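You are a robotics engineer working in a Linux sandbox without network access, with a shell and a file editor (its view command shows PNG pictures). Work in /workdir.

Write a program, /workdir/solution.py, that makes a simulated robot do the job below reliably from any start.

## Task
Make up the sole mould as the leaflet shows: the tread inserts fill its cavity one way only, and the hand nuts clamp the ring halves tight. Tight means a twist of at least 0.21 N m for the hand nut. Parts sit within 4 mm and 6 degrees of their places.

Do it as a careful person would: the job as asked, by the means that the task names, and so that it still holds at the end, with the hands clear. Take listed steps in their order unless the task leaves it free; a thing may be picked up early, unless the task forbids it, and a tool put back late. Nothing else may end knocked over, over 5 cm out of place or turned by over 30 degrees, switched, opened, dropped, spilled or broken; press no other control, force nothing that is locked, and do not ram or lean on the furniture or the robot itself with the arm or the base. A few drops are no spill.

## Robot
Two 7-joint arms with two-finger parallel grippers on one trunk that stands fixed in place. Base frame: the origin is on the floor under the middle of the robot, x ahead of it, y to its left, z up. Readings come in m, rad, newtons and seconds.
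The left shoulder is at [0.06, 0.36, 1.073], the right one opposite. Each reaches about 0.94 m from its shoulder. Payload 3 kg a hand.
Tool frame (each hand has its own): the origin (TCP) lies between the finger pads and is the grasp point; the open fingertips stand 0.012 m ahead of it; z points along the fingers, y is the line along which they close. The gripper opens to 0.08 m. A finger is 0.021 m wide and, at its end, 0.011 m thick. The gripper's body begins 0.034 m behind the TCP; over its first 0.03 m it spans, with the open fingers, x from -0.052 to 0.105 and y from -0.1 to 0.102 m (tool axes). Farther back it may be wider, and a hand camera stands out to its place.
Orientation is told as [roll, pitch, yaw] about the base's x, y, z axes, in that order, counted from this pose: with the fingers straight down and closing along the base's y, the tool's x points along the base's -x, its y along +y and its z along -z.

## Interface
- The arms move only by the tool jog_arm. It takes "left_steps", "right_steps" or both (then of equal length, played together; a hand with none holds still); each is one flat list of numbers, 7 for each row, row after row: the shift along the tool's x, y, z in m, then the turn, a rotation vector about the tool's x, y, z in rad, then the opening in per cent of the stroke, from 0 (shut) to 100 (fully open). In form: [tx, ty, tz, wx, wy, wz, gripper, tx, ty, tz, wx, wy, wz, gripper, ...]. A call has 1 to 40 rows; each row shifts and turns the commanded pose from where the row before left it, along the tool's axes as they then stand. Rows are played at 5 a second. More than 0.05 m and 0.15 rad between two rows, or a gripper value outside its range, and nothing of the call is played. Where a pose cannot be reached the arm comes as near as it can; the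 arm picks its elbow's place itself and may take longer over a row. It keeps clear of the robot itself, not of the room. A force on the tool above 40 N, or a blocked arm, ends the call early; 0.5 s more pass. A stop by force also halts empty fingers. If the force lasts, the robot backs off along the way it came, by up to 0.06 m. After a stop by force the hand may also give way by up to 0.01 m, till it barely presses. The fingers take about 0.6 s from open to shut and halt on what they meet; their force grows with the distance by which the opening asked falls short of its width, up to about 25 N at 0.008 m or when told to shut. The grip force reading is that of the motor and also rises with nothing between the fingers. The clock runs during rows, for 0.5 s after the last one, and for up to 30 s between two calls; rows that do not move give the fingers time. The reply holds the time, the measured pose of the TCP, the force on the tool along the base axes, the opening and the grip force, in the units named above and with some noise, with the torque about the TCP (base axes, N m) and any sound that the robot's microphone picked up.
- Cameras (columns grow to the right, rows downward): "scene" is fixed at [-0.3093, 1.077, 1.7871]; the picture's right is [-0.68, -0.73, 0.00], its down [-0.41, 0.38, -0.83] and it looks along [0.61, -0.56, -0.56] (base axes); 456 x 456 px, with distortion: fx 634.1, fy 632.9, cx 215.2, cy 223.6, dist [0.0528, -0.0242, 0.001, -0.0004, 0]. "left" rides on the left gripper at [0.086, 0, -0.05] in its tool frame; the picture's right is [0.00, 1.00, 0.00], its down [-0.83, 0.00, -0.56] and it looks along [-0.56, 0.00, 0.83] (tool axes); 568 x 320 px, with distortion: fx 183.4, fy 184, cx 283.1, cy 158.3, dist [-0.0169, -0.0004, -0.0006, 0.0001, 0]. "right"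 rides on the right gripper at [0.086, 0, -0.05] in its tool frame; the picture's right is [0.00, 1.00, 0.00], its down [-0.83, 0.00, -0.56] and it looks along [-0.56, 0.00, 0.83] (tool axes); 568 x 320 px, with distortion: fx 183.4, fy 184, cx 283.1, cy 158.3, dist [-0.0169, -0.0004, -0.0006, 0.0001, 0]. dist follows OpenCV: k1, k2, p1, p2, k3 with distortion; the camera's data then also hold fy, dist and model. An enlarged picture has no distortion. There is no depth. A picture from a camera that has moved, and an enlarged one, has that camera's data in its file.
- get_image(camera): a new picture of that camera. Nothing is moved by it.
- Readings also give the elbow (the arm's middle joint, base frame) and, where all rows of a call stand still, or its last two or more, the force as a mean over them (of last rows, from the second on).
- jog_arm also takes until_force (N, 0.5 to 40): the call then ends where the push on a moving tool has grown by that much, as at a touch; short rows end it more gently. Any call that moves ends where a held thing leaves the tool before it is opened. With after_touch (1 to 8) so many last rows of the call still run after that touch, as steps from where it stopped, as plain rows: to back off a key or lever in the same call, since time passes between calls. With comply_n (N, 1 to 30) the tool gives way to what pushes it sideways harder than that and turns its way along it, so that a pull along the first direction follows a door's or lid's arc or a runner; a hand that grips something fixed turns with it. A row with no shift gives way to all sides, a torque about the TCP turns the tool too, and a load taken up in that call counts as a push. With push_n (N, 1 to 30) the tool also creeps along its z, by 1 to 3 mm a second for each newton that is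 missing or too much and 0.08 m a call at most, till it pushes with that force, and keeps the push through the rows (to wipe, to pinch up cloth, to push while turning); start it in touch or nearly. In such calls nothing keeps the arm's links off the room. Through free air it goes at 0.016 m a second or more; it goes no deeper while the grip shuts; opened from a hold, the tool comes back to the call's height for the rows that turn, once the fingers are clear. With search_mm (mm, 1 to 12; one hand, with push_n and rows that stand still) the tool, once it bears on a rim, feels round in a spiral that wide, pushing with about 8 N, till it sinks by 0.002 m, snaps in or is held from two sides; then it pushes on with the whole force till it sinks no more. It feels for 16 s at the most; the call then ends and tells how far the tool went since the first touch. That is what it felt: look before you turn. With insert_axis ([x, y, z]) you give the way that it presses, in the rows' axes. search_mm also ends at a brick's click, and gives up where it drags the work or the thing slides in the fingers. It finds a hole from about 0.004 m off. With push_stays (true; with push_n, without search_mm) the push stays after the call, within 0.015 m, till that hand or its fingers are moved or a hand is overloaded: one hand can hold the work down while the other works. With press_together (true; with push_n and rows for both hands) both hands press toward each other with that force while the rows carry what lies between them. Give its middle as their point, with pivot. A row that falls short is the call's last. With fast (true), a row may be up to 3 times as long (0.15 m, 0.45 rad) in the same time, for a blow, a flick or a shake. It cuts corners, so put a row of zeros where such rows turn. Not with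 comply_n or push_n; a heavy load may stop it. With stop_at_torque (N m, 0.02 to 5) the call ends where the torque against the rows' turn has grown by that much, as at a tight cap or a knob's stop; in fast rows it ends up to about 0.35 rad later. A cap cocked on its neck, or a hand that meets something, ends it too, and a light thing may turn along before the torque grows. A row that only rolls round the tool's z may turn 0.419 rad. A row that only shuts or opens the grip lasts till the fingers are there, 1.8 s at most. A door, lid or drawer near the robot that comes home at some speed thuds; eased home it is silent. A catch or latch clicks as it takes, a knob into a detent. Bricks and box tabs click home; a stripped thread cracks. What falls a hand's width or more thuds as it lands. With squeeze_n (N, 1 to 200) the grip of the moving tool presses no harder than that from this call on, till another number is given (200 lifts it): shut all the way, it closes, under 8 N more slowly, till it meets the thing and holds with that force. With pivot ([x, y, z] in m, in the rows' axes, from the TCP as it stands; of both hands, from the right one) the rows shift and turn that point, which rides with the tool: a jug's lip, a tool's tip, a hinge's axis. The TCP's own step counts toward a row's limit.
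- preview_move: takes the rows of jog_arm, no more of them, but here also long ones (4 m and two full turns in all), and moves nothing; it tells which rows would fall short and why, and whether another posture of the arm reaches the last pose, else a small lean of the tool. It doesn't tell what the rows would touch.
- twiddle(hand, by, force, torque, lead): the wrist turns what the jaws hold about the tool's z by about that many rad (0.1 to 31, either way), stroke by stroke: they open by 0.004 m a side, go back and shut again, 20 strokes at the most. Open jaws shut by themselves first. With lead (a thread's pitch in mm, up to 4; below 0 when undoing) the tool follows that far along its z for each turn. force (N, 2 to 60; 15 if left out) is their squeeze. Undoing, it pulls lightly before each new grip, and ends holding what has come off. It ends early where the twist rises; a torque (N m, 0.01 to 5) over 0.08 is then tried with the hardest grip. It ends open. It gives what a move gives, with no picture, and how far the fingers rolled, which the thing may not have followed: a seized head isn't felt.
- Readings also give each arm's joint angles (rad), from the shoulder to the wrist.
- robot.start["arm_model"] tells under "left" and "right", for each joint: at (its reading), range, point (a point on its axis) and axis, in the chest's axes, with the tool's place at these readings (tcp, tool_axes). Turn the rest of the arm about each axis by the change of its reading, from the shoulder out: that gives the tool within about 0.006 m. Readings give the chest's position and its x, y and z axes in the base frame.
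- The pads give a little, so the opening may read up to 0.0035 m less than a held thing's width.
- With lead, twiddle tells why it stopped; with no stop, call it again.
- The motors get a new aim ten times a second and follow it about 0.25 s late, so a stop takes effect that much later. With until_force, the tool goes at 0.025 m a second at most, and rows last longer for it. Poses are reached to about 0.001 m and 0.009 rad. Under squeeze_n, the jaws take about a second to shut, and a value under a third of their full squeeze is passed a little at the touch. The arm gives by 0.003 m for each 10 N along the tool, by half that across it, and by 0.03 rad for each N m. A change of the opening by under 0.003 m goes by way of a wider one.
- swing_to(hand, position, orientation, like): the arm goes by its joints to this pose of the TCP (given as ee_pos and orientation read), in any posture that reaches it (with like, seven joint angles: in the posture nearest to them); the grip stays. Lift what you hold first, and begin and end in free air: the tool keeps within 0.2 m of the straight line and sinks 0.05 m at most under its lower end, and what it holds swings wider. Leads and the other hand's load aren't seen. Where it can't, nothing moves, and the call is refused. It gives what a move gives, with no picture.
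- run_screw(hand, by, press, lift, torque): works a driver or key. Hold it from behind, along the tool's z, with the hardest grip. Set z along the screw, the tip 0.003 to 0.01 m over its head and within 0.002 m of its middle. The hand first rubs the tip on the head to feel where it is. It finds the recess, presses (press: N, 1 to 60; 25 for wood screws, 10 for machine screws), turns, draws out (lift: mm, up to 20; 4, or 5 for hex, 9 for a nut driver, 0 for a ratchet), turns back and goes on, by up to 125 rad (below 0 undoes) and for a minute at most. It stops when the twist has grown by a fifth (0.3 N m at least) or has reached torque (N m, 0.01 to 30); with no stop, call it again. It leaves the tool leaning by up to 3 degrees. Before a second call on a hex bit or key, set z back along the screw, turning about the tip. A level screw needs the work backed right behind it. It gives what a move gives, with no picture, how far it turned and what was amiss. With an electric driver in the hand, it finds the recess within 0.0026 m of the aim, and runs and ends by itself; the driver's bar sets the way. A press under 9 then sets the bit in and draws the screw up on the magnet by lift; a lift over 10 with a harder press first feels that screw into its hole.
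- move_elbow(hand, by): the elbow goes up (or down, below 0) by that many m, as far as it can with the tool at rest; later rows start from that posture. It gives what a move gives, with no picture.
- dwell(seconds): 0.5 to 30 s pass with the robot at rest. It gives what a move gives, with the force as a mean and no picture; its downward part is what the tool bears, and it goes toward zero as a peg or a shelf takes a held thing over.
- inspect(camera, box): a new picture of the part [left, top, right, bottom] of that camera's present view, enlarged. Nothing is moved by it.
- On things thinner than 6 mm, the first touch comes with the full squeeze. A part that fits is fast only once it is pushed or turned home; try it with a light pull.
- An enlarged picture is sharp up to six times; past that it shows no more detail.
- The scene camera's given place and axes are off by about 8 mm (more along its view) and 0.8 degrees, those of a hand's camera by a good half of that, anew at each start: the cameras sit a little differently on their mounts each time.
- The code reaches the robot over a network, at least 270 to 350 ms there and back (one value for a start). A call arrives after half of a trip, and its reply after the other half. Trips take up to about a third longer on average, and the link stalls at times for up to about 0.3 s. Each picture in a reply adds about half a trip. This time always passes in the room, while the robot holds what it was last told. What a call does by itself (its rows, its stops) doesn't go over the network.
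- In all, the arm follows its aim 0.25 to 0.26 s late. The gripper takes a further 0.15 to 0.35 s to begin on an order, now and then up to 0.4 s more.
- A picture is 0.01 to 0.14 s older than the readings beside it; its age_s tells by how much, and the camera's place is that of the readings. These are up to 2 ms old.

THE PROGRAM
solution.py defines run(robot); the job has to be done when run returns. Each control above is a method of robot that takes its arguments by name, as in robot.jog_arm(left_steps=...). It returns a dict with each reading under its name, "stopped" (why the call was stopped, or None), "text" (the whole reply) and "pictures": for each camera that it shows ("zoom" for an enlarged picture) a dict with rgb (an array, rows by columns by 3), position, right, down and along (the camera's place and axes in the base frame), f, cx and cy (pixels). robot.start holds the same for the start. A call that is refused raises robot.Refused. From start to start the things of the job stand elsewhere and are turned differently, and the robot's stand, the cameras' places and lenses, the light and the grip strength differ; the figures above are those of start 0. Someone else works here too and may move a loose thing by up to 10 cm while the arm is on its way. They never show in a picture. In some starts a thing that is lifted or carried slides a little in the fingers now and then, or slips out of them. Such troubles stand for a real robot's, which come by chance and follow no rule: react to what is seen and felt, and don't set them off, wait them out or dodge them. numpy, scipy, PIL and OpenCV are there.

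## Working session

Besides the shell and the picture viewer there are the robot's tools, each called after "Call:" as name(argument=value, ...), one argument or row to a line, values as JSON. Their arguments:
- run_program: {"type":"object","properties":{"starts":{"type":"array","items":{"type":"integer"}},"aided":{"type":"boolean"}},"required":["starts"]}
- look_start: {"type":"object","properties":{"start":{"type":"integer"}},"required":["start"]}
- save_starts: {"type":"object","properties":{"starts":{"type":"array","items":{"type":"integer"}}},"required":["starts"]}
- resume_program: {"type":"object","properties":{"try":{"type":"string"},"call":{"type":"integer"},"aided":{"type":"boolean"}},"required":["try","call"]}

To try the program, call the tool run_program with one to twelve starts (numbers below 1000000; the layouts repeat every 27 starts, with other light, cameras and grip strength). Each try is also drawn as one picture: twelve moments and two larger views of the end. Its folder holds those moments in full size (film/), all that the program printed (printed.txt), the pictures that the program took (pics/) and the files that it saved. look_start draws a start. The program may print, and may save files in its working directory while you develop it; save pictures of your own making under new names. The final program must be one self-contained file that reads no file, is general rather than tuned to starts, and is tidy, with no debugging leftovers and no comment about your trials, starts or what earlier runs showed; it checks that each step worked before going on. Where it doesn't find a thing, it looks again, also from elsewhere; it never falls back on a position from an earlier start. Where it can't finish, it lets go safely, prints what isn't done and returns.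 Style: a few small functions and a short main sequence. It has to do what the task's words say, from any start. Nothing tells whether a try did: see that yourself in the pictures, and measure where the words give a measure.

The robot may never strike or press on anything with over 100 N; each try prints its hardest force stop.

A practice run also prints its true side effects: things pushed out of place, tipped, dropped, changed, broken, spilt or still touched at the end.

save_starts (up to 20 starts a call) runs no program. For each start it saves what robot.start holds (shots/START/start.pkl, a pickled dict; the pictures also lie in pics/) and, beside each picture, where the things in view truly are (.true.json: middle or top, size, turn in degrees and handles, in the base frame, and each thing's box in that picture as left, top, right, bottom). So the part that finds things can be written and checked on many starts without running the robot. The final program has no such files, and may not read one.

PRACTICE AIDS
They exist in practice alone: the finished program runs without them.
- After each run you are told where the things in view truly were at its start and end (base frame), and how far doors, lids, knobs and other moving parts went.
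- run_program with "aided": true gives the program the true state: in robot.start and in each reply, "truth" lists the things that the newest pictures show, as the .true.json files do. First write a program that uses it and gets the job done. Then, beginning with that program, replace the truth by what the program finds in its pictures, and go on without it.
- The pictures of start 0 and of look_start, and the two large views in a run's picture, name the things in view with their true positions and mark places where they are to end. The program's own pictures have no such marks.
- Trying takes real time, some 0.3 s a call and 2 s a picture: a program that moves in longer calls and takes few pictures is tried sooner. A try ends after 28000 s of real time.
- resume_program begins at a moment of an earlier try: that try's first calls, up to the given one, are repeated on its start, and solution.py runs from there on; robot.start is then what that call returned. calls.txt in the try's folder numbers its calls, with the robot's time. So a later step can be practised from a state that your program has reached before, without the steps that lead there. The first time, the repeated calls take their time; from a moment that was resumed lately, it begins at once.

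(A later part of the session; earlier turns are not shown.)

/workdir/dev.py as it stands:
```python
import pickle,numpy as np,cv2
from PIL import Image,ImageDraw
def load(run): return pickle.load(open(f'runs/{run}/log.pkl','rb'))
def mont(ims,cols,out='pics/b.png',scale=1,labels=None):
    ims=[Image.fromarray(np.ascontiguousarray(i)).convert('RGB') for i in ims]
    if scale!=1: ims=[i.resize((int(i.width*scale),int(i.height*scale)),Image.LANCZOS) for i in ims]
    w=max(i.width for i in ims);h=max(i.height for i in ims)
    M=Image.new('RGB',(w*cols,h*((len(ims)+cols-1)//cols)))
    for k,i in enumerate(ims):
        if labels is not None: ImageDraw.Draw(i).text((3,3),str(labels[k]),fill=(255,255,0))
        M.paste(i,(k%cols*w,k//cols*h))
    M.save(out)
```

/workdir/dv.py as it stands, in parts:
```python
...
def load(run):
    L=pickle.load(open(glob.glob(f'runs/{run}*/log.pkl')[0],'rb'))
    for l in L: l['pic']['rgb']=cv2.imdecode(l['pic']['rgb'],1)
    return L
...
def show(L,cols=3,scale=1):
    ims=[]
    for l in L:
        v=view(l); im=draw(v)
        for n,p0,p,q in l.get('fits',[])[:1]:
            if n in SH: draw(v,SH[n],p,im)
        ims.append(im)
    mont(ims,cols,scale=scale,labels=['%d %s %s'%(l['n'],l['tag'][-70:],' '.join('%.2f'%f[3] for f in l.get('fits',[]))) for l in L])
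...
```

Call:
run_program(
  starts=[2,3,7,8,9,10,11,12,13,14],
  aided=true,
)

```text
start 2: the program ran to its end; ended at 2520 s after 1077 calls; force stops 0; side effects: none; picture: runs/027_start2/film.png
truly, at the start (base frame, m): heel tip insert middle [0.723, 0.326, 0.75], turned 70.0 degrees; heel insert middle [0.795, 0.249, 0.75], turned -82.0 degrees; waist insert middle [0.637, 0.413, 0.75], turned -65.0 degrees; size plug middle [0.649, -0.324, 0.767], turned -92.0 degrees; ball insert middle [0.866, 0.396, 0.75], turned 8.0 degrees; ball insert middle [0.605, 0.222, 0.75], turned -2.0 degrees; tread insert middle [0.729, 0.423, 0.75], turned -96.0 degrees; tread insert middle [0.888, 0.255, 0.75], turned -167.0 degrees; toe insert middle [0.61, 0.293, 0.75], turned -126.0 degrees; toe insert middle [0.725, 0.247, 0.75], turned -106.0 degrees; guide pillar middle [0.698, -0.249, 0.763], turned -90.0 degrees; guide pillar middle [0.698, -0.293, 0.763], turned -90.0 degrees; guide pillar middle [0.698, -0.337, 0.763], turned -90.0 degrees; guide pillar middle [0.698, -0.381, 0.763], turned -90.0 degrees; ring half middle [0.845, 0.054, 0.755], turned -76.0 degrees; ring half middle [0.863, -0.3, 0.755], turned -105.0 degrees
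truly, at the end (base frame, m): heel tip insert middle [0.69, 0.1, 0.77], turned -91.0 degrees; heel insert middle [0.689, 0.063, 0.77], turned -90.0 degrees; waist insert middle [0.69, 0.019, 0.77], turned -90.0 degrees; size plug middle [0.69, 0.03, 0.771], turned -89.0 degrees; ball insert middle [0.672, -0.025, 0.77], turned -90.0 degrees; ball insert middle [0.711, -0.024, 0.77], turned -89.0 degrees; tread insert middle [0.675, -0.064, 0.77], turned -89.0 degrees; tread insert middle [0.713, -0.062, 0.77], turned -89.0 degrees; toe insert middle [0.682, -0.101, 0.77], turned -87.0 degrees; toe insert middle [0.715, -0.102, 0.77], turned -88.0 degrees; guide pillar middle [0.751, 0.125, 0.773], turned -79.0 degrees; guide pillar middle [0.63, 0.124, 0.773], turned -96.0 degrees; guide pillar middle [0.751, -0.125, 0.773], turned -101.0 degrees; ring half middle [0.658, -0.001, 0.785], turned -90.0 degrees; ring half middle [0.729, -0.001, 0.785], turned -90.0 degrees; hand nut middle [0.634, 0.045, 0.792], turned -119.0 degrees
hand nut: it did not run down and tighten
hand nut: it did not go in, and is back where it was
hand nut: it did not go in, and is back where it was
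hand nut: it did not go in, and is back where it was
hand nut: it did not go in, and is back where it was
hand nut: it did not go in, and is back where it was
hand nut: it did not go in, and is back where it was
hand nut: it did not go in, and is back where it was
SKIPPED the hand nut did not go in

start 3: the program ran to its end; ended at 2194 s after 1053 calls; force stops 0; side effects: none; picture: runs/027_start3/film.png
truly, at the start (base frame, m): heel tip insert middle [0.729, 0.318, 0.75], turned 93.0 degrees; heel insert middle [0.802, 0.223, 0.75], turned -82.0 degrees; waist insert middle [0.626, 0.451, 0.75], turned -69.0 degrees; size plug middle [0.642, -0.307, 0.767], turned -104.0 degrees; ball insert middle [0.805, 0.451, 0.75], turned 8.0 degrees; ball insert middle [0.629, 0.205, 0.75], turned -9.0 degrees; tread insert middle [0.734, 0.422, 0.75], turned -99.0 degrees; tread insert middle [0.81, 0.292, 0.75], turned 177.0 degrees; toe insert middle [0.61, 0.288, 0.75], turned -135.0 degrees; toe insert middle [0.7, 0.232, 0.75], turned -110.0 degrees; guide pillar middle [0.698, -0.249, 0.763], turned -90.0 degrees; guide pillar middle [0.698, -0.293, 0.763], turned -90.0 degrees; guide pillar middle [0.698, -0.337, 0.763], turned -90.0 degrees; guide pillar middle [0.698, -0.381, 0.763], turned -90.0 degrees; ring half middle [0.905, 0.126, 0.755], turned -91.0 degrees; ring half middle [0.878, -0.198, 0.755], turned -78.0 degrees
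truly, at the end (base frame, m): heel tip insert middle [0.69, 0.1, 0.77], turned -90.0 degrees; heel insert middle [0.69, 0.064, 0.77], turned -90.0 degrees; waist insert middle [0.689, 0.019, 0.77], turned -90.0 degrees; size plug middle [0.688, 0.029, 0.771], turned -91.0 degrees; ball insert middle [0.672, -0.025, 0.77], turned -90.0 degrees; ball insert middle [0.711, -0.025, 0.77], turned -91.0 degrees; tread insert middle [0.675, -0.061, 0.77], turned -90.0 degrees; tread insert middle [0.714, -0.06, 0.77], turned -90.0 degrees; toe insert middle [0.679, -0.098, 0.77], turned -91.0 degrees; toe insert middle [0.712, -0.099, 0.77], turned -91.0 degrees; guide pillar middle [0.718, -0.173, 0.749], turned -80.0 degrees; guide pillar middle [0.761, -0.193, 0.745], turned -53.0 degrees; guide pillar middle [0.726, -0.201, 0.745], turned 4.0 degrees; guide pillar middle [0.714, -0.187, 0.759], turned -90.0 degrees; ring half middle [0.656, -0.003, 0.785], turned -93.0 degrees; ring half middle [0.726, 0.0, 0.785], turned -93.0 degrees
SKIPPED lost twice guide pillar
SKIPPED lost twice guide pillar

start 7: the program ran to its end; ended at 2850 s after 1419 calls; force stops 0; side effects: none; picture: runs/027_start7/film.png
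truly, at the start (base frame, m): heel tip insert middle [0.725, 0.32, 0.75], turned 68.0 degrees; heel insert middle [0.89, 0.232, 0.75], turned -95.0 degrees; waist insert middle [0.634, 0.408, 0.75], turned -66.0 degrees; size plug middle [0.638, -0.314, 0.767], turned -88.0 degrees; ball insert middle [0.829, 0.427, 0.75], turned 10.0 degrees; ball insert middle [0.601, 0.187, 0.75], turned -14.0 degrees; tread insert middle [0.737, 0.446, 0.75], turned -71.0 degrees; tread insert middle [0.808, 0.274, 0.75], turned 158.0 degrees; toe insert middle [0.616, 0.313, 0.75], turned -107.0 degrees; toe insert middle [0.72, 0.234, 0.75], turned -95.0 degrees; guide pillar middle [0.698, -0.249, 0.763], turned -90.0 degrees; guide pillar middle [0.698, -0.293, 0.763], turned -90.0 degrees; guide pillar middle [0.698, -0.337, 0.763], turned -90.0 degrees; guide pillar middle [0.698, -0.381, 0.763], turned -90.0 degrees; ring half middle [0.838, 0.039, 0.755], turned -89.0 degrees; ring half middle [0.839, -0.314, 0.755], turned -91.0 degrees
truly, at the end (base frame, m): heel tip insert middle [0.69, 0.1, 0.77], turned -91.0 degrees; heel insert middle [0.689, 0.064, 0.77], turned -91.0 degrees; waist insert middle [0.69, 0.02, 0.77], turned -91.0 degrees; size plug middle [0.689, 0.031, 0.771], turned -89.0 degrees; ball insert middle [0.672, -0.025, 0.77], turned -89.0 degrees; ball insert middle [0.712, -0.027, 0.77], turned -89.0 degrees; tread insert middle [0.675, -0.063, 0.77], turned -90.0 degrees; tread insert middle [0.714, -0.063, 0.77], turned -89.0 degrees; toe insert middle [0.681, -0.1, 0.77], turned -89.0 degrees; toe insert middle [0.714, -0.102, 0.77], turned -89.0 degrees; guide pillar middle [0.709, -0.171, 0.759], turned -85.0 degrees; guide pillar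 middle [0.712, -0.183, 0.75], turned -89.0 degrees; guide pillar middle [0.755, -0.224, 0.745], turned 117.0 degrees; guide pillar middle [0.736, -0.209, 0.745], turned 84.0 degrees; ring half middle [0.659, 0.0, 0.785], turned -88.0 degrees; ring half middle [0.733, -0.002, 0.785], turned -87.0 degrees
far toe insert: it is no longer where it was seen
far tread insert: it slipped out of the fingers
far tread insert: it slipped out of the fingers
far tread insert: it did not go in, and is back where it was
near tread insert: it did not go in, and is back where it was
near tread insert: it did not go in, and is back where it was
guide pillar: it did not go in, and is back where it was
guide pillar: it did not go in, and is back where it was
guide pillar: it did not go in, and is back where it was
SKIPPED the guide pillar was not found
SKIPPED lost twice guide pillar
SKIPPED lost twice guide pillar

start 8: the program ran to its end; ended at 3282 s after 1254 calls; force stops 0; side effects: none; picture: runs/027_start8/film.png
truly, at the start (base frame, m): heel tip insert middle [0.72, 0.315, 0.75], turned 72.0 degrees; heel insert middle [0.865, 0.249, 0.75], turned -42.0 degrees; waist insert middle [0.629, 0.412, 0.75], turned -76.0 degrees; size plug middle [0.645, -0.315, 0.767], turned -90.0 degrees; ball insert middle [0.863, 0.408, 0.75], turned -21.0 degrees; ball insert middle [0.635, 0.231, 0.75], turned -39.0 degrees; tread insert middle [0.729, 0.425, 0.75], turned -124.0 degrees; tread insert middle [0.82, 0.339, 0.75], turned 160.0 degrees; toe insert middle [0.622, 0.311, 0.75], turned -137.0 degrees; toe insert middle [0.765, 0.235, 0.75], turned -93.0 degrees; guide pillar middle [0.698, -0.249, 0.763], turned -90.0 degrees; guide pillar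 middle [0.698, -0.293, 0.763], turned -90.0 degrees; guide pillar middle [0.698, -0.337, 0.763], turned -90.0 degrees; guide pillar middle [0.698, -0.381, 0.763], turned -90.0 degrees; ring half middle [0.892, 0.04, 0.755], turned -83.0 degrees; ring half middle [0.855, -0.318, 0.755], turned -99.0 degrees
truly, at the end (base frame, m): heel tip insert middle [0.69, 0.1, 0.77], turned -90.0 degrees; heel insert middle [0.69, 0.064, 0.77], turned -90.0 degrees; waist insert middle [0.69, 0.018, 0.77], turned -91.0 degrees; size plug middle [0.689, 0.028, 0.771], turned -89.0 degrees; ball insert middle [0.672, -0.027, 0.77], turned -89.0 degrees; ball insert middle [0.71, -0.025, 0.77], turned -90.0 degrees; tread insert middle [0.675, -0.062, 0.77], turned -89.0 degrees; tread insert middle [0.714, -0.062, 0.77], turned -90.0 degrees; toe insert middle [0.682, -0.099, 0.77], turned -90.0 degrees; toe insert middle [0.715, -0.101, 0.77], turned -90.0 degrees; guide pillar middle [0.751, 0.125, 0.773], turned -79.0 degrees; guide pillar middle [0.63, 0.125, 0.773], turned -90.0 degrees; guide pillar middle [0.751, -0.125, 0.773], turned -79.0 degrees; guide pillar middle [0.631, -0.125, 0.773], turned -79.0 degrees; ring half middle [0.659, -0.001, 0.785], turned -90.0 degrees; ring half middle [0.729, -0.001, 0.785], turned -90.0 degrees
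blue ring half: it did not go in, and is back where it was
blue ring half: it did not go in, and is back where it was
hand nut: it is not tight
hand nut: it did not go in, and is back where it was
hand nut: it did not go in, and is back where it was
hand nut: it did not go in, and is back where it was
hand nut: it did not go in, and is back where it was
hand nut: it did not go in, and is back where it was
hand nut: it did not go in, and is back where it was
hand nut: it did not go in, and is back where it was
SKIPPED the hand nut did not go in

start 9: the program ran to its end; ended at 2858 s after 1197 calls; force stops 0; side effects: none; picture: runs/027_start9/film.png
truly, at the start (base frame, m): heel tip insert middle [0.717, 0.308, 0.75], turned 69.0 degrees; heel insert middle [0.81, 0.261, 0.75], turned -97.0 degrees; waist insert middle [0.647, 0.442, 0.75], turned -84.0 degrees; size plug middle [0.654, -0.314, 0.767], turned -84.0 degrees; ball insert middle [0.854, 0.4, 0.75], turned -3.0 degrees; ball insert middle [0.609, 0.197, 0.75], turned -14.0 degrees; tread insert middle [0.729, 0.393, 0.75], turned -83.0 degrees; tread insert middle [0.806, 0.333, 0.75], turned 165.0 degrees; toe insert middle [0.746, 0.195, 0.75], turned -90.0 degrees; toe insert middle [0.806, 0.189, 0.75], turned -105.0 degrees; guide pillar middle [0.698, -0.249, 0.763], turned -90.0 degrees; guide pillar middle [0.698, -0.293, 0.763], turned -90.0 degrees; guide pillar middle [0.698, -0.337, 0.763], turned -90.0 degrees; guide pillar middle [0.698, -0.381, 0.763], turned -90.0 degrees; ring half middle [0.928, 0.115, 0.755], turned -91.0 degrees; ring half middle [0.882, -0.259, 0.755], turned -109.0 degrees
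truly, at the end (base frame, m): heel tip insert middle [0.691, 0.1, 0.77], turned -90.0 degrees; heel insert middle [0.69, 0.064, 0.77], turned -90.0 degrees; waist insert middle [0.69, 0.019, 0.77], turned -91.0 degrees; size plug middle [0.69, 0.029, 0.771], turned -89.0 degrees; ball insert middle [0.672, -0.027, 0.77], turned -87.0 degrees; ball insert middle [0.711, -0.027, 0.77], turned -90.0 degrees; tread insert middle [0.675, -0.064, 0.77], turned -89.0 degrees; tread insert middle [0.713, -0.064, 0.77], turned -89.0 degrees; toe insert middle [0.681, -0.1, 0.77], turned -89.0 degrees; toe insert middle [0.714, -0.102, 0.77], turned -89.0 degrees; guide pillar middle [0.751, 0.125, 0.773], turned -79.0 degrees; guide pillar middle [0.63, 0.124, 0.773], turned -95.0 degrees; guide pillar middle [0.751, -0.125, 0.773], turned -79.0 degrees; ring half middle [0.658, -0.001, 0.785], turned -90.0 degrees; ring half middle [0.729, -0.001, 0.785], turned -90.0 degrees; hand nut middle [0.746, 0.045, 0.792], turned -101.0 degrees
waist insert: it slipped out of the fingers
red ring half: it slipped out of the fingers
hand nut: it did not run down and tighten
hand nut: it did not go in, and is back where it was
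hand nut: it did not go in, and is back where it was
hand nut: it did not go in, and is back where it was
hand nut: it did not go in, and is back where it was
hand nut: it did not go in, and is back where it was
hand nut: it did not go in, and is back where it was
hand nut: it did not go in, and is back where it was
SKIPPED the hand nut did not go in

start 10: the program ran to its end; ended at 2510 s after 1108 calls; force stops 0; side effects: none; picture: runs/027_start10/film.png
truly, at the start (base frame, m): heel tip insert middle [0.724, 0.327, 0.75], turned 76.0 degrees; heel insert middle [0.796, 0.245, 0.75], turned -70.0 degrees; waist insert middle [0.644, 0.442, 0.75], turned -75.0 degrees; size plug middle [0.649, -0.302, 0.767], turned -78.0 degrees; ball insert middle [0.906, 0.275, 0.75], turned -2.0 degrees; ball insert middle [0.611, 0.254, 0.75], turned -20.0 degrees; tread insert middle [0.728, 0.416, 0.75], turned -95.0 degrees; tread insert middle [0.864, 0.338, 0.75], turned -165.0 degrees; toe insert middle [0.624, 0.329, 0.75], turned -150.0 degrees; toe insert middle [0.704, 0.234, 0.75], turned -108.0 degrees; guide pillar middle [0.698, -0.249, 0.763], turned -90.0 degrees; guide pillar middle [0.698, -0.293, 0.763], turned -90.0 degrees; guide pillar middle [0.698, -0.337, 0.763], turned -90.0 degrees; guide pillar middle [0.698, -0.381, 0.763], turned -90.0 degrees; ring half middle [0.881, 0.04, 0.755], turned -82.0 degrees; ring half middle [0.767, -0.332, 0.755], turned -90.0 degrees
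truly, at the end (base frame, m): heel tip insert middle [0.69, 0.1, 0.77], turned -90.0 degrees; heel insert middle [0.69, 0.064, 0.77], turned -90.0 degrees; waist insert middle [0.69, 0.018, 0.77], turned -89.0 degrees; size plug middle [0.688, 0.028, 0.771], turned -88.0 degrees; ball insert middle [0.673, -0.026, 0.77], turned -89.0 degrees; ball insert middle [0.712, -0.025, 0.77], turned -90.0 degrees; tread insert middle [0.674, -0.063, 0.77], turned -89.0 degrees; tread insert middle [0.714, -0.062, 0.77], turned -89.0 degrees; toe insert middle [0.681, -0.1, 0.77], turned -90.0 degrees; toe insert middle [0.714, -0.101, 0.77], turned -90.0 degrees; guide pillar middle [0.751, 0.125, 0.773], turned -101.0 degrees; guide pillar middle [0.631, 0.125, 0.773], turned -79.0 degrees; guide pillar middle [0.751, -0.125, 0.773], turned -79.0 degrees; guide pillar middle [0.63, -0.126, 0.773], turned -79.0 degrees; ring half middle [0.659, -0.001, 0.785], turned -90.0 degrees; ring half middle [0.729, -0.001, 0.785], turned -90.0 degrees
hand nut: it did not run down and tighten
hand nut: it did not go in, and is back where it was
hand nut: it did not go in, and is back where it was
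hand nut: it did not go in, and is back where it was
hand nut: it did not go in, and is back where it was
hand nut: it did not go in, and is back where it was
hand nut: it did not go in, and is back where it was
hand nut: it did not go in, and is back where it was
SKIPPED the hand nut did not go in

start 11: the program ran to its end; ended at 1851 s after 727 calls; force stops 0; side effects: none; picture: runs/027_start11/film.png
truly, at the start (base frame, m): heel tip insert middle [0.72, 0.326, 0.75], turned 78.0 degrees; heel insert middle [0.802, 0.253, 0.75], turned -84.0 degrees; waist insert middle [0.625, 0.424, 0.75], turned -65.0 degrees; size plug middle [0.663, -0.316, 0.767], turned -84.0 degrees; ball insert middle [0.814, 0.426, 0.75], turned -8.0 degrees; ball insert middle [0.639, 0.227, 0.75], turned -3.0 degrees; tread insert middle [0.742, 0.415, 0.75], turned -93.0 degrees; tread insert middle [0.824, 0.34, 0.75], turned 166.0 degrees; toe insert middle [0.636, 0.321, 0.75], turned -130.0 degrees; toe insert middle [0.697, 0.235, 0.75], turned -120.0 degrees; guide pillar middle [0.698, -0.249, 0.763], turned -90.0 degrees; guide pillar middle [0.698, -0.293, 0.763], turned -90.0 degrees; guide pillar middle [0.698, -0.337, 0.763], turned -90.0 degrees; guide pillar middle [0.698, -0.381, 0.763], turned -90.0 degrees; ring half middle [0.883, 0.044, 0.755], turned -118.0 degrees; ring half middle [0.795, -0.311, 0.755], turned -88.0 degrees
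truly, at the end (base frame, m): heel tip insert middle [0.69, 0.1, 0.77], turned -90.0 degrees; heel insert middle [0.689, 0.063, 0.77], turned -90.0 degrees; waist insert middle [0.69, 0.02, 0.77], turned -90.0 degrees; size plug middle [0.689, 0.03, 0.771], turned -91.0 degrees; ball insert middle [0.672, -0.024, 0.77], turned -89.0 degrees; ball insert middle [0.711, -0.026, 0.77], turned -89.0 degrees; tread insert middle [0.675, -0.062, 0.77], turned -87.0 degrees; tread insert middle [0.714, -0.063, 0.77], turned -89.0 degrees; toe insert middle [0.682, -0.1, 0.77], turned -90.0 degrees; toe insert middle [0.715, -0.103, 0.77], turned -90.0 degrees; guide pillar middle [0.751, 0.125, 0.773], turned -79.0 degrees; guide pillar middle [0.631, 0.125, 0.773], turned -102.0 degrees; guide pillar middle [0.75, -0.125, 0.773], turned -94.0 degrees; ring half middle [0.659, -0.001, 0.785], turned -90.0 degrees; ring half middle [0.729, 0.0, 0.785], turned -90.0 degrees; hand nut middle [0.746, 0.045, 0.792], turned -113.0 degrees
far tread insert: it is no longer where it was seen

start 12: the program ran to its end; ended at 3205 s after 1512 calls; force stops 0; side effects: md ring0 on the floor; picture: runs/027_start12/film.png
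truly, at the start (base frame, m): heel tip insert middle [0.726, 0.261, 0.75], turned 86.0 degrees; heel insert middle [0.859, 0.25, 0.75], turned -88.0 degrees; waist insert middle [0.633, 0.448, 0.75], turned -63.0 degrees; size plug middle [0.655, -0.315, 0.767], turned -98.0 degrees; ball insert middle [0.908, 0.372, 0.75], turned -9.0 degrees; ball insert middle [0.611, 0.197, 0.75], turned -10.0 degrees; tread insert middle [0.723, 0.43, 0.75], turned -90.0 degrees; tread insert middle [0.821, 0.343, 0.75], turned 166.0 degrees; toe insert middle [0.706, 0.348, 0.75], turned -150.0 degrees; toe insert middle [0.738, 0.189, 0.75], turned -84.0 degrees; guide pillar middle [0.698, -0.249, 0.763], turned -90.0 degrees; guide pillar middle [0.698, -0.293, 0.763], turned -90.0 degrees; guide pillar middle [0.698, -0.337, 0.763], turned -90.0 degrees; guide pillar middle [0.698, -0.381, 0.763], turned -90.0 degrees; ring half middle [0.881, 0.045, 0.755], turned -70.0 degrees; ring half middle [0.858, -0.288, 0.755], turned -82.0 degrees
truly, at the end (base frame, m): heel tip insert middle [0.691, 0.1, 0.77], turned -90.0 degrees; heel insert middle [0.69, 0.064, 0.77], turned -90.0 degrees; waist insert middle [0.69, 0.02, 0.77], turned -90.0 degrees; size plug middle [0.689, 0.03, 0.771], turned -91.0 degrees; ball insert middle [0.673, -0.024, 0.77], turned -91.0 degrees; ball insert middle [0.712, -0.027, 0.77], turned -92.0 degrees; tread insert middle [0.675, -0.063, 0.77], turned -90.0 degrees; tread insert middle [0.714, -0.064, 0.77], turned -89.0 degrees; toe insert middle [0.681, -0.1, 0.77], turned -89.0 degrees; toe insert middle [0.713, -0.102, 0.77], turned -89.0 degrees; guide pillar middle [0.751, 0.125, 0.773], turned -83.0 degrees; guide pillar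 middle [0.63, 0.125, 0.773], turned -90.0 degrees; guide pillar middle [0.75, -0.125, 0.773], turned -93.0 degrees; guide pillar middle [0.63, -0.125, 0.773], turned -90.0 degrees; ring half middle [0.268, 0.123, 0.008], turned -85.0 degrees; ring half middle [0.729, 0.0, 0.785], turned -90.0 degrees
heel insert: it is no longer where it was seen
near toe insert: it slipped out of the fingers
far ball insert: it slipped out of the fingers
SKIPPED lost twice blue ring half
red ring half: it did not go in, and is back where it was
red ring half: it did not go in, and is back where it was
red ring half: it slipped out of the fingers
red ring half: it did not go in, and is back where it was
hand nut: it slipped out of the fingers
hand nut: it did not go in, and is back where it was
hand nut: it did not go in, and is back where it was
hand nut: it did not go in, and is back where it was
hand nut: it did not go in, and is back where it was
hand nut: it did not go in, and is back where it was
hand nut: it did not go in, and is back where it was
hand nut: it did not go in, and is back where it was
SKIPPED the hand nut did not go in

start 13: the program ran to its end; ended at 2341 s after 950 calls; force stops 0; side effects: none; picture: runs/027_start13/film.png
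truly, at the start (base frame, m): heel tip insert middle [0.723, 0.326, 0.75], turned 70.0 degrees; heel insert middle [0.798, 0.173, 0.75], turned -67.0 degrees; waist insert middle [0.641, 0.422, 0.75], turned -60.0 degrees; size plug middle [0.645, -0.315, 0.767], turned -90.0 degrees; ball insert middle [0.934, 0.395, 0.75], turned -11.0 degrees; ball insert middle [0.648, 0.246, 0.75], turned -8.0 degrees; tread insert middle [0.728, 0.423, 0.75], turned -94.0 degrees; tread insert middle [0.901, 0.294, 0.75], turned 144.0 degrees; toe insert middle [0.642, 0.334, 0.75], turned -102.0 degrees; toe insert middle [0.742, 0.253, 0.75], turned -106.0 degrees; guide pillar middle [0.698, -0.249, 0.763], turned -90.0 degrees; guide pillar middle [0.698, -0.293, 0.763], turned -90.0 degrees; guide pillar middle [0.698, -0.337, 0.763], turned -90.0 degrees; guide pillar middle [0.698, -0.381, 0.763], turned -90.0 degrees; ring half middle [0.906, 0.061, 0.755], turned -87.0 degrees; ring half middle [0.829, -0.328, 0.755], turned -85.0 degrees
truly, at the end (base frame, m): heel tip insert middle [0.691, 0.1, 0.77], turned -90.0 degrees; heel insert middle [0.69, 0.064, 0.77], turned -91.0 degrees; waist insert middle [0.69, 0.02, 0.77], turned -91.0 degrees; size plug middle [0.689, 0.031, 0.771], turned -92.0 degrees; ball insert middle [0.671, -0.025, 0.77], turned -90.0 degrees; ball insert middle [0.712, -0.026, 0.77], turned -89.0 degrees; tread insert middle [0.676, -0.062, 0.77], turned -90.0 degrees; tread insert middle [0.714, -0.063, 0.77], turned -90.0 degrees; toe insert middle [0.682, -0.1, 0.77], turned -90.0 degrees; toe insert middle [0.715, -0.102, 0.77], turned -90.0 degrees; guide pillar middle [0.751, 0.125, 0.773], turned -79.0 degrees; guide pillar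 middle [0.63, 0.125, 0.773], turned -90.0 degrees; guide pillar middle [0.751, -0.125, 0.773], turned -79.0 degrees; guide pillar middle [0.63, -0.125, 0.773], turned -90.0 degrees; ring half middle [0.906, 0.061, 0.755], turned -87.0 degrees; ring half middle [0.729, -0.001, 0.785], turned -90.0 degrees
far tread insert: it is no longer where it was seen
blue ring half: it is out of reach
blue ring half: it is out of reach
blue ring half: it is out of reach
blue ring half: it is out of reach
blue ring half: it is out of reach
blue ring half: it is out of reach
blue ring half: it is out of reach
blue ring half: it is out of reach
SKIPPED the blue ring half did not go in

start 14: the program ran to its end; ended at 1908 s after 756 calls; force stops 0; side effects: none; picture: runs/027_start14/film.png
truly, at the start (base frame, m): heel tip insert middle [0.723, 0.326, 0.75], turned 70.0 degrees; heel insert middle [0.846, 0.24, 0.75], turned -93.0 degrees; waist insert middle [0.637, 0.454, 0.75], turned -55.0 degrees; size plug middle [0.652, -0.323, 0.767], turned -88.0 degrees; ball insert middle [0.829, 0.4, 0.75], turned 18.0 degrees; ball insert middle [0.629, 0.214, 0.75], turned -22.0 degrees; tread insert middle [0.737, 0.403, 0.75], turned -85.0 degrees; tread insert middle [0.836, 0.319, 0.75], turned 127.0 degrees; toe insert middle [0.604, 0.343, 0.75], turned -134.0 degrees; toe insert middle [0.749, 0.251, 0.75], turned -75.0 degrees; guide pillar middle [0.698, -0.249, 0.763], turned -90.0 degrees; guide pillar middle [0.698, -0.293, 0.763], turned -90.0 degrees; guide pillar middle [0.698, -0.337, 0.763], turned -90.0 degrees; guide pillar middle [0.698, -0.381, 0.763], turned -90.0 degrees; ring half middle [0.837, 0.046, 0.755], turned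 -89.0 degrees; ring half middle [0.864, -0.27, 0.755], turned -101.0 degrees
truly, at the end (base frame, m): heel tip insert middle [0.69, 0.1, 0.77], turned -90.0 degrees; heel insert middle [0.69, 0.064, 0.77], turned -90.0 degrees; waist insert middle [0.69, 0.02, 0.77], turned -91.0 degrees; size plug middle [0.689, 0.031, 0.771], turned -90.0 degrees; ball insert middle [0.672, -0.025, 0.77], turned -91.0 degrees; ball insert middle [0.712, -0.027, 0.77], turned -91.0 degrees; tread insert middle [0.675, -0.063, 0.77], turned -89.0 degrees; tread insert middle [0.714, -0.063, 0.77], turned -90.0 degrees; toe insert middle [0.681, -0.1, 0.77], turned -89.0 degrees; toe insert middle [0.714, -0.101, 0.77], turned -91.0 degrees; guide pillar middle [0.75, 0.125, 0.773], turned -82.0 degrees; guide pillar middle [0.63, 0.124, 0.773], turned -79.0 degrees; guide pillar middle [0.751, -0.125, 0.773], turned -91.0 degrees; guide pillar middle [0.63, -0.126, 0.773], turned -79.0 degrees; ring half middle [0.658, -0.001, 0.785], turned -90.0 degrees; ring half middle [0.729, 0.0, 0.785], turned -90.0 degrees
far tread insert: it is no longer where it was seen
```

```bash
cd /workdir; for s in 2 8 9 10 11 14; do echo == $s; grep -E "pick:hand nut|twist |feel|press|TROUBLE" runs/027_start$s/trace.txt | sed -n '/pick:hand nut/,$p' | grep -v '!!' | cut -c1-105 | sed -E 's/ +/ /g; s/\) .*right_.*//' | awk '/pick:hand/{n++} n<=2'; done
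```

```text
== 2
 714 1258 pick:hand nut grip (-0.4 0.0 20.0 | 0.0 0.0 180.0) short -1.0 w 29.0 askew 0.00
 725 1446 twist True(745.7 45.4 806.0 | -0.2 -0.6 120.2)] chest position: [0.0002, 0.0001, 1.0
 725 1446 screw_down TROUBLE it did not run down and tighten (745.7 45.4 806.0 | -0.2 -0.6 120.2
 746 1498 pick:hand nut grip (0.3 0.0 21.7 | 0.0 0.0 180.0) short 0.7 w 28.5 askew 0.00
 774 1557 bring:hand nut TROUBLE it did not go in, and is back where it was (640.6 -271.3 831.8 | 
== 8
 859 1650 pick:hand nut grip (-1.7 0.0 20.5 | 0.0 0.0 180.0) short -0.5 w 28.7 askew 0.00
 878 1856 twist True(747.0 44.9 803.1 | 0.2 0.3 9.2)chest position: [-0.0004, -0.0001, 1.0732]
 885 2245 twist False(746.2 43.7 810.4 | 0.7 0.2 -76.7
 885 2245 screw_down TROUBLE it is not tight (746.2 43.7 810.4 | 0.7 0.2 -76.7) w 45.0
 906 2299 pick:hand nut grip (0.5 0.0 21.4 | 0.0 0.0 180.0) short 0.4 w 28.8 askew 0.00
 934 2359 bring:hand nut TROUBLE it did not go in, and is back where it was (653.4 -275.4 829.4 | 
== 9
 808 1533 pick:hand nut grip (1.1 0.0 19.2 | 0.0 0.0 180.0) short -1.8 w 28.9 askew 0.00
 820 1723 twist True(746.6 44.0 805.7 | 0.2 0.9 34.3)chest position: [-0.0002, -0.0001, 1.0728
 820 1723 screw_down TROUBLE it did not run down and tighten (746.6 44.0 805.7 | 0.2 0.9 34.3) w
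 841 1777 pick:hand nut grip (1.1 0.0 21.6 | 0.0 0.0 180.0) short 0.6 w 28.7 askew 0.00
 861 1829 bring:hand nut TROUBLE it did not go in, and is back where it was (638.6 -354.0 832.7 | 
== 10
 708 1233 pick:hand nut grip (1.6 0.0 18.7 | 0.0 0.0 180.0) short -2.3 w 28.9 askew 0.00
 719 1445 twist True(746.2 46.1 805.2 | -0.1 -0.9 47.7) chest position: [0.0002, 0.0001, 1.073
 719 1445 screw_down TROUBLE it did not run down and tighten (746.2 46.1 805.2 | -0.1 -0.9 47.7)
 740 1499 pick:hand nut grip (-1.1 0.0 20.9 | 0.0 0.0 180.0) short -0.1 w 28.8 askew 0.00
 768 1560 bring:hand nut TROUBLE it did not go in, and is back where it was (653.8 -357.5 833.9 | 
== 11
 669 1238 pick:hand nut grip (1.0 0.0 19.3 | 0.0 0.0 180.0) short -1.7 w 29.0 askew 0.00
 688 1436 twist True(747.4 45.0 803.2 | -0.1 -0.5 17.7)chest position: [-0.0001, -0.0006, 1.07
 690 1469 twist True(745.0 45.3 804.3 | -0.4 -0.1 19.3)chest position: [-0.0001, -0.0006, 1.07
 705 1499 pick:hand nut grip (-0.5 0.0 20.3 | 0.0 0.0 180.0) short -0.7 w 28.6 askew 0.00
 720 1706 twist True(633.4 44.9 802.7 | -0.1 -1.3 59.9)chest position: [-0.0001, -0.0006, 1.07
 723 1842 twist True(633.3 44.9 805.7 | 0.1 -0.7 1.1)hest position: [-0.0001, -0.0006, 1.0725]
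== 14
 699 1243 pick:hand nut grip (-0.9 0.0 19.9 | 0.0 0.0 180.0) short -1.1 w 28.8 askew 0.00
 720 1486 twist True(745.7 45.8 804.6 | 0.3 0.9 50.9)chest position: [-0.0001, 0.0002, 1.0742]
 723 1592 twist True(746.4 44.6 805.6 | 0.2 0.8 45.5) chest position: [-0.0001, 0.0002, 1.0742
 738 1622 pick:hand nut grip (0.4 0.0 17.8 | 0.0 0.0 180.0) short -3.2 w 28.2 askew 0.00
 750 1852 twist True(634.9 45.1 800.0 | -0.1 0.5 37.8)chest position: [-0.0001, 0.0002, 1.0742
 752 1900 twist True(634.6 45.2 803.8 | 0.1 0.7 -14.2) chest position: [-0.0001, 0.0002, 1.074
```

```bash
cd /workdir; for s in 3 7; do echo == $s; sed -n '/put:size plug DONE/,$p' runs/027_start$s/trace.txt | grep -vE "locate|DONE" | cut -c1-130 | sed -E 's/ +/ /g' | head -12; done; echo == 12;  sed -n '/find:blue ring/,$p' runs/027_start12/trace.txt | cut -c1-150 | sed -E 's/ +/ /g' | head -8;  echo == 13;  sed -n '/find:blue ring/,$p' runs/027_start13/trace.txt | cut -c1-170 | sed -E 's/ +/ /g' | head -4; grep -h SWING runs/027*/trace.txt | head
```

```text
== 3
 426 769 find:guide pillar (696.6 -249.4 744.0 | 0.0 0.0 -90.1) 
 433 785 pick:guide pillar grip (0.0 -6.1 34.6 | -0.0 22.9 -90.0) short -1.0 w 8.5 askew 0.00
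 435 788 !! right hand out of reach, approached as far as the arm can: row 2 (row 2: joint 5, 6 at its end (1 is at the shoul
 436 788 !! right hand out of reach, approached as far as the arm can: row 1 (row 1: joint 5, 6 at its end (1 is at the shoul
 437 790 !! right hand out of reach, approached as far as the arm can: row 1 (row 1: joint 5, 6 at its end (1 is at the shoul
 441 795 !! right hand out of reach, approached as far as the arm can: row 2 (row 2: joint 5, 6 at its end (1 is at the shoul
 445 800 !! right hand out of reach, approached as far as the arm can: row 1 (row 1: joint 5, 6 at its end (1 is at the shoul
 451 812 !! right hand out of reach, approached as far as the arm can: row 2 (row 2: joint 5, 6 at its end (1 is at the shoul
 452 814 !! right hand out of reach, approached as far as the arm can: row 1 (row 1: joint 5, 6 at its end (1 is at the shoul
 453 815 !! right hand out of reach, approached as far as the arm can: row 1 (row 1: joint 5, 6 at its end (1 is at the shoul
 454 816 !! right hand out of reach, approached as far as the arm can: row 1 (row 1: joint 5, 6 at its end (1 is at the shoul
 455 816 sits:guide pillar False 
== 7
 705 1363 find:guide pillar (697.9 -248.2 744.0 | 0.0 0.0 -90.1) 
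 712 1379 pick:guide pillar grip (0.0 -5.6 37.1 | -0.0 22.9 -90.0) short 1.5 w 8.3 askew 0.00
 714 1381 !! right hand out of reach, approached as far as the arm can: row 2 (row 2: joint 5, 6 at its end (1 is at the shoul
 715 1382 !! right hand out of reach, approached as far as the arm can: row 1 (row 1: joint 5, 6 at its end (1 is at the shoul
 716 1383 !! right hand out of reach, approached as far as the arm can: row 1 (row 1: joint 5, 6 at its end (1 is at the shoul
 720 1388 !! right hand out of reach, approached as far as the arm can: row 2 (row 2: joint 5, 6 at its end (1 is at the shoul
 724 1392 !! right hand out of reach, approached as far as the arm can: row 1 (row 1: joint 5, 6 at its end (1 is at the shoul
 730 1405 !! right hand out of reach, approached as far as the arm can: row 2 (row 2: joint 5, 6 at its end (1 is at the shoul
 731 1406 !! right hand out of reach, approached as far as the arm can: row 1 (row 1: joint 5, 6 at its end (1 is at the shoul
 732 1407 !! right hand out of reach, approached as far as the arm can: row 2 (row 2: joint 5, 6 at its end (1 is at the shoul
 733 1408 !! right hand out of reach, approached as far as the arm can: row 1 (row 1: joint 5, 6 at its end (1 is at the shoul
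 734 1408 sits:guide pillar False 
== 12
 764 1412 find:blue ring half (859.8 20.2 740.0 | 0.0 0.0 -70.2) [([0.881, 0.045, 0.755], -70.0, 0)]
 767 1417 locate blue ring half (1.3 -0.4 0.0 | 0.0 0.0 -0.1) q 0.74
 772 1430 pick:blue ring half grip (0.0 -5.7 28.3 | 0.0 34.4 -90.0) short 4.6 w 51.5 askew -0.30
 783 1451 !! the left tool went since the first touch: [-0.0079, -0.0024, -0.0125]
 783 1451 !! stopped in row 12 (left hand): it sank and bears again, or is held from two sides; the commanded pose is now the measured one
 791 1460 locate blue ring half (-3.5 -1.5 -0.4 | -2.6 -0.2 0.5) q 0.25
 791 1460 sits:blue ring half False [([0.616, 0.009, 0.787], 1.0, 11)]
 797 1467 look_near:blue ring half None [([0.616, 0.009, 0.787], 1.0, 11)]
== 13
 699 1286 find:blue ring half (878.7 45.7 740.0 | 0.0 0.0 -86.9) [([0.906, 0.061, 0.755], -87.0, 0)]
 700 1290 !! left hand out of reach, approached as far as the arm can: row 7 (row 7: joint 1, 2 at its end (1 is at the shoulder); short by 0.006 m and 0.0 rad)
 701 1292 !! left hand out of reach, approached as far as the arm can: row 1 (row 1: joint 1, 2 at its end (1 is at the shoulder); short by 0.028 m and 0.0 rad)
 701 1292 pick:blue ring half TROUBLE it is out of reach (858.7 55.4 869.1 | -0.2 34.5 -184.7) w 66.4
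 712  1311    SWING [1.56, -1.38, -1.22, 2.16, -1.22, 1.74, -0.92]
 731  1372    SWING [1.56, -1.38, -1.22, 2.15, -1.21, 1.75, -0.93]
 750  1433    SWING [1.55, -1.36, -1.23, 2.16, -1.2, 1.73, -0.93]
 769  1496    SWING [1.56, -1.37, -1.22, 2.16, -1.21, 1.74, -0.93]
 792  1566    SWING [1.55, -1.33, -1.24, 2.16, -1.19, 1.7, -0.94]
 811  1627    SWING [1.56, -1.37, -1.22, 2.15, -1.21, 1.74, -0.93]
 830  1688    SWING [1.57, -1.39, -1.22, 2.15, -1.22, 1.76, -0.92]
 849  1750    SWING [1.56, -1.37, -1.22, 2.16, -1.21, 1.74, -0.93]
```

```bash
cd /workdir; python3 - <<'EOF'
import pickle,numpy as np
np.set_printoptions(precision=2,suppress=True,linewidth=200)
J=pickle.load(open('runs/027_start3/joints.pkl','rb'))
for r in J:
    if r[0] in (420,423,425,427,432,433,434,435,436): print(r[0],np.array(r[2]),np.array(r[4]))
J=pickle.load(open('runs/027_start11/joints.pkl','rb'))
print('ok run'); 
import re
n=[int(l.split()[0]) for l in open('runs/027_start11/trace.txt') if 'pick:guide' in l][0]
for r in J:
    if n<=r[0]<=n+3: print(r[0],np.array(r[2]),np.array(r[4]))
print('13')
J=pickle.load(open('runs/027_start13/joints.pkl','rb')); last=None
for r in J:
    if r[0]<702 and (last is None or abs(r[1][0]-last)>0.55): print(r[0],np.array(r[1]),np.array(r[3])); last=r[1][0]
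import glob
for f in sorted(glob.glob('runs/027*/joints.pkl')):
    J=pickle.load(open(f,'rb')); a=np.array([r[1] for r in J]); b=np.array([r[2] for r in J])
    print(f[9:16],'L',a[:,[0,2,4,5]].min(0),a[:,[0,2,4,5]].max(0),'R',b[:,[0,2,4,5]].min(0),b[:,[0,2,4,5]].max(0))
EOF
```

```text
420 [ 0.68  0.67 -0.12  1.83 -1.07  0.28 -1.55] [0.64 0.03 0.84]
425 [ 0.18  0.55 -0.12  1.99 -2.07 -0.02 -0.97] [ 0.66 -0.25  0.83]
427 [ 0.22  0.52 -0.18  2.01 -2.01 -0.04 -1.02] [ 0.66 -0.25  0.85]
432 [ 0.44  0.96 -0.42  1.41 -2.59 -0.48 -0.19] [ 0.69 -0.25  0.78]
433 [ 0.46  0.93 -0.45  1.41 -2.59 -0.51 -0.18] [ 0.69 -0.25  0.8 ]
434 [ 0.49  0.85 -0.5   1.43 -2.61 -0.58 -0.17] [ 0.69 -0.25  0.84]
435 [ 0.46  0.86 -0.36  1.36 -2.83 -0.57  0.05] [ 0.69 -0.22  0.84]
436 [ 0.47  0.87 -0.37  1.35 -2.83 -0.58  0.06] [ 0.69 -0.22  0.84]
ok run
458 [-0.02  0.66  0.1   2.01 -0.86  0.11 -2.24] [ 0.7  -0.25  0.8 ]
459 [-0.11  0.56  0.22  2.06 -0.79  0.18 -2.32] [ 0.69 -0.25  0.84]
460 [ 0.49  1.14  0.29  0.97 -0.69  0.8  -2.15] [0.75 0.12 0.85]
461 [ 0.49  1.19  0.29  0.93 -0.68  0.8  -2.16] [0.75 0.12 0.82]
13
1 [ 0.02 -0.13 -0.2   2.27 -0.03  1.   -1.73] [0.55 0.45 1.05]
44 [ 0.64  0.73  0.08  1.61 -0.99  0.53 -1.64] [ 0.64 -0.12  0.88]
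47 [ 0.02  0.79  0.66  1.62 -0.61  0.64 -3.04] [ 0.68 -0.05  0.91]
65 [ 0.67  0.9  -0.01  1.19  0.    1.07  0.67] [ 0.66 -0.11  0.88]
71 [ 0.01  0.03  0.04  2.45 -0.36  0.07 -2.75] [0.64 0.31 1.01]
84 [ 0.78  0.77 -0.46  1.63  0.41  0.84  0.16] [0.7  0.1  0.84]
108 [ 0.21  0.02 -0.16  2.45 -0.36  0.08 -2.75] [0.63 0.31 1.01]
202 [ 0.79  0.73 -0.24  1.74 -0.79  0.26 -1.77] [ 0.67 -0.05  0.85]
214 [ 0.23  0.02 -0.18  2.46 -0.34  0.07 -2.77] [0.64 0.31 1.01]
315 [ 1.01  0.75 -0.51  1.88 -0.34  0.12 -2.1 ] [ 0.67 -0.01  0.85]
321 [-0.08  0.88  0.09  1.56 -0.37  0.11 -2.83] [0.85 0.34 0.85]
358 [ 0.6   1.03 -0.04  1.04  0.03  1.06 -1.02] [ 0.71 -0.06  0.84]
384 [ 0.03  0.73 -0.14  1.7   0.15  0.72 -1.84] [0.73 0.43 0.81]
392 [ 0.64  0.89 -0.06  1.29  0.07  0.95 -1.  ] [ 0.68 -0.06  0.85]
456 [-0.21  1.17  0.27  1.04 -0.09  0.38 -3.45] [0.93 0.39 0.84]
471 [ 0.84  0.83 -0.88  1.81  0.81  0.91 -0.68] [0.7  0.32 0.85]
696 [ 2.72 -0.79 -2.13  1.63 -1.32  0.78 -2.01] [0.77 0.1  1.01]
start10 L [-0.25 -1.13 -1.41 -0.13] [1.3  0.69 0.66 1.37] R [-0.76 -0.8  -2.59 -0.58] [0.81 0.89 0.27 1.4 ]
start11 L [-0.18 -0.66 -1.39 -0.14] [1.09 0.65 0.42 1.38] R [-0.71 -0.85 -2.58 -0.59] [0.83 0.84 0.27 1.4 ]
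start12 L [-0.42 -0.8  -2.62 -0.51] [1.19 0.64 0.44 1.36] R [-0.71 -0.82 -2.55 -0.58] [0.8  0.84 0.25 1.38]
start13 L [-0.25 -2.13 -2.28 -0.35] [2.86 0.66 0.93 1.81] R [-0.9  -0.82 -2.53 -0.58] [0.81 0.95 0.24 1.4 ]
start14 L [-0.13 -0.73 -1.36 -0.16] [1.1  0.65 0.76 1.37] R [-0.74 -0.82 -2.58 -0.58] [0.86 0.87 0.32 1.4 ]
start2/ L [-0.15 -0.72 -1.33 -0.15] [1.13 0.65 0.5  1.37] R [-0.74 -0.81 -2.62 -0.58] [0.84 0.88 0.28 1.4 ]
start3/ L [-0.17 -0.65 -1.35 -0.14] [1.01 0.66 0.39 1.41] R [-0.38 -0.96 -2.88 -0.59] [0.99 0.73 0.26 1.39]
start7/ L [-0.36 -0.64 -2.25 -0.3 ] [1.19 0.63 0.65 1.38] R [-0.43 -0.93 -2.88 -0.58] [0.95 0.74 0.33 1.38]
start8/ L [-0.12 -0.75 -1.35 -0.14] [1.26 0.69 0.55 1.37] R [-0.72 -0.83 -2.56 -0.58] [0.83 0.85 0.27 1.37]
start9/ L [-0.15 -0.93 -2.01 -0.13] [1.25 0.71 0.54 1.36] R [-0.82 -1.01 -2.64 -0.52] [0.87 0.93 0.27 1.41]
```

```bash
cd /workdir; for s in 7 9 12; do echo == $s; grep -E -A3 "slipped" runs/027_start$s/trace.txt | grep -E "slipped|SLIP|sits|look_near" | cut -c1-420 | sed -E "s/ +/ /g; s/it slipped out of the fingers//; s/\('[a-z ]+', \[[^]]*0\.77[0-3]?\], -?[0-9.]+, 0\),? ?//g"; done; echo; for s in 8 12 7; do grep -E -B9 "ring half TROUBLE it did not|insert TROUBLE it did not" runs/027_start$s/trace.txt | grep -E "pick:|feel|press" | cut -c1-110 | sed -E "s/ +/ /g; s/\{.*\}//; s/ F .*//; s/^ [0-9]+ [0-9]+//" | tr '\n' ' ' | sed 's/pick:/\n/g'; done
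```

```text
== 7
 295 535 pick:far tread insert TROUBLE  (808.2 270.0 780.4 | 0.1 -0.1 -202.3) w 0.0
 307 552 SLIP [('tread insert', [0.805, 0.272, 0.75], 163.0, 0)]
 313 560 sits:far tread insert False [([0.805, 0.272, 0.75], 163.0, 0)]
 329 608 lower:far tread insert TROUBLE  (765.2 112.1 845.7 | 0.5 -0.5 -146.3) w 0.2
 340 621 SLIP []
 346 628 sits:far tread insert False [([0.784, 0.209, 0.75], -176.0, 0)]
== 9
 154 295 lower:waist insert TROUBLE  (677.9 136.6 845.0 | 0.1 0.1 1.9) w 0.0
 165 311 SLIP []
 171 318 sits:waist insert False [([0.662, 0.246, 0.75], -91.0, 0)]
 745 1392 pick:red ring half TROUBLE  (895.9 -278.8 789.7 | -0.2 22.9 160.0) w 0.0
 756 1405 SLIP [('guide pillar', [0.63, 0.125, 0.773], -90.0, 3), ('guide pillar', [0.63, -0.125, 0.773], -91.0, 3), ('ring half', [0.884, -0.257, 0.755], -110.0, 0)]
 762 1414 sits:red ring half False [([0.884, -0.257, 0.755], -110.0, 0)]
== 12
 267 512 lower:near toe insert TROUBLE  (711.7 347.6 845.1 | -0.1 0.1 -60.8) w 0.0
 278 526 SLIP [('toe insert', [0.708, 0.348, 0.75], -150.0, 0)]
 284 535 sits:near toe insert False [([0.708, 0.348, 0.75], -150.0, 0)]
 421 808 pick:far ball insert TROUBLE  (700.2 322.0 782.6 | 0.3 0.2 -14.8) w 0.1
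 433 825 SLIP [('ball insert', [0.7, 0.321, 0.75], -13.0, 0)]
 439 833 sits:far ball insert False [([0.7, 0.321, 0.75], -13.0, 0)]
 960 1884 lower:red ring half TROUBLE  (790.2 -106.9 850.4 | 0.3 11.6 180.9) w 0.0
 971 1897 SLIP [('ring half', [0.608, 0.002, 0.785], 6.0, 11)]
 977 1905 sits:red ring half False [([0.816, -0.186, 0.755], -89.0, 0)]
1104 2175 lower:hand nut TROUBLE  (749.9 49.4 846.7 | 0.5 0.4 90.1) w 0.0
1115 2188 SLIP [('guide pillar', [0.751, 0.125, 0.773], -83.0, 3), ('ring half', [0.268, 0.123, 0.008], -85.0, 164), ('ring half', [0.729, 0.0, 0.785], -90.0, 0)]
1121 2195 look_near:hand nut None []

 
guide pillar grip (0.0 -0.8 32.6 | 0.0 0.0 -90.0) short -1.4 w 8.9 askew 0.00  
blue ring half grip (0.0 -2.9 29.1 | 0.0 34.4 -90.0) short 5.3 w 52.0 askew -0.15  
blue ring half grip (0.0 -1.5 30.1 | 0.0 34.4 -90.0) short 6.3 w 52.1 askew -0.15  
red ring half grip (0.0 -2.2 26.8 | 0.0 11.5 -90.0) short 4.5 w 51.8 askew 0.00  
red ring half grip (0.0 -1.1 27.6 | 0.0 11.5 -90.0) short 5.3 w 51.7 askew 0.00  
red ring half grip (-0.0 1.0 26.1 | 0.0 5.7 -90.0) short 4.2 w 51.5 askew 0.00  
far tread insert grip (-1.9 0.0 23.9 | 0.0 0.0 0.0) short 4.4 w 14.4 askew 0.00  
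near tread insert grip (-1.6 0.0 22.9 | 0.0 0.0 0.0) short 3.4 w 14.6 askew 0.00  
near tread insert grip (1.4 0.0 23.6 | 0.0 0.0 0.0) short 4.1 w 14.8 askew 0.00 
```

```bash
cd /workdir; python3 - <<'EOF'
from dv import *
L=load('027_start12'); S=[l for l in L if 'inhand' in l['tag']][:4]+[l for l in L if l['n'] in (767,791)]
L=load('027_start8'); S+=[l for l in L if 'inhand' in l['tag']][:1]
L=load('027_start11'); S+=[l for l in L if 'inhand' in l['tag']][:2]
for l in S: l['fits']=[]
show(S,3,1)
EOF
```

```text
(no output)
```

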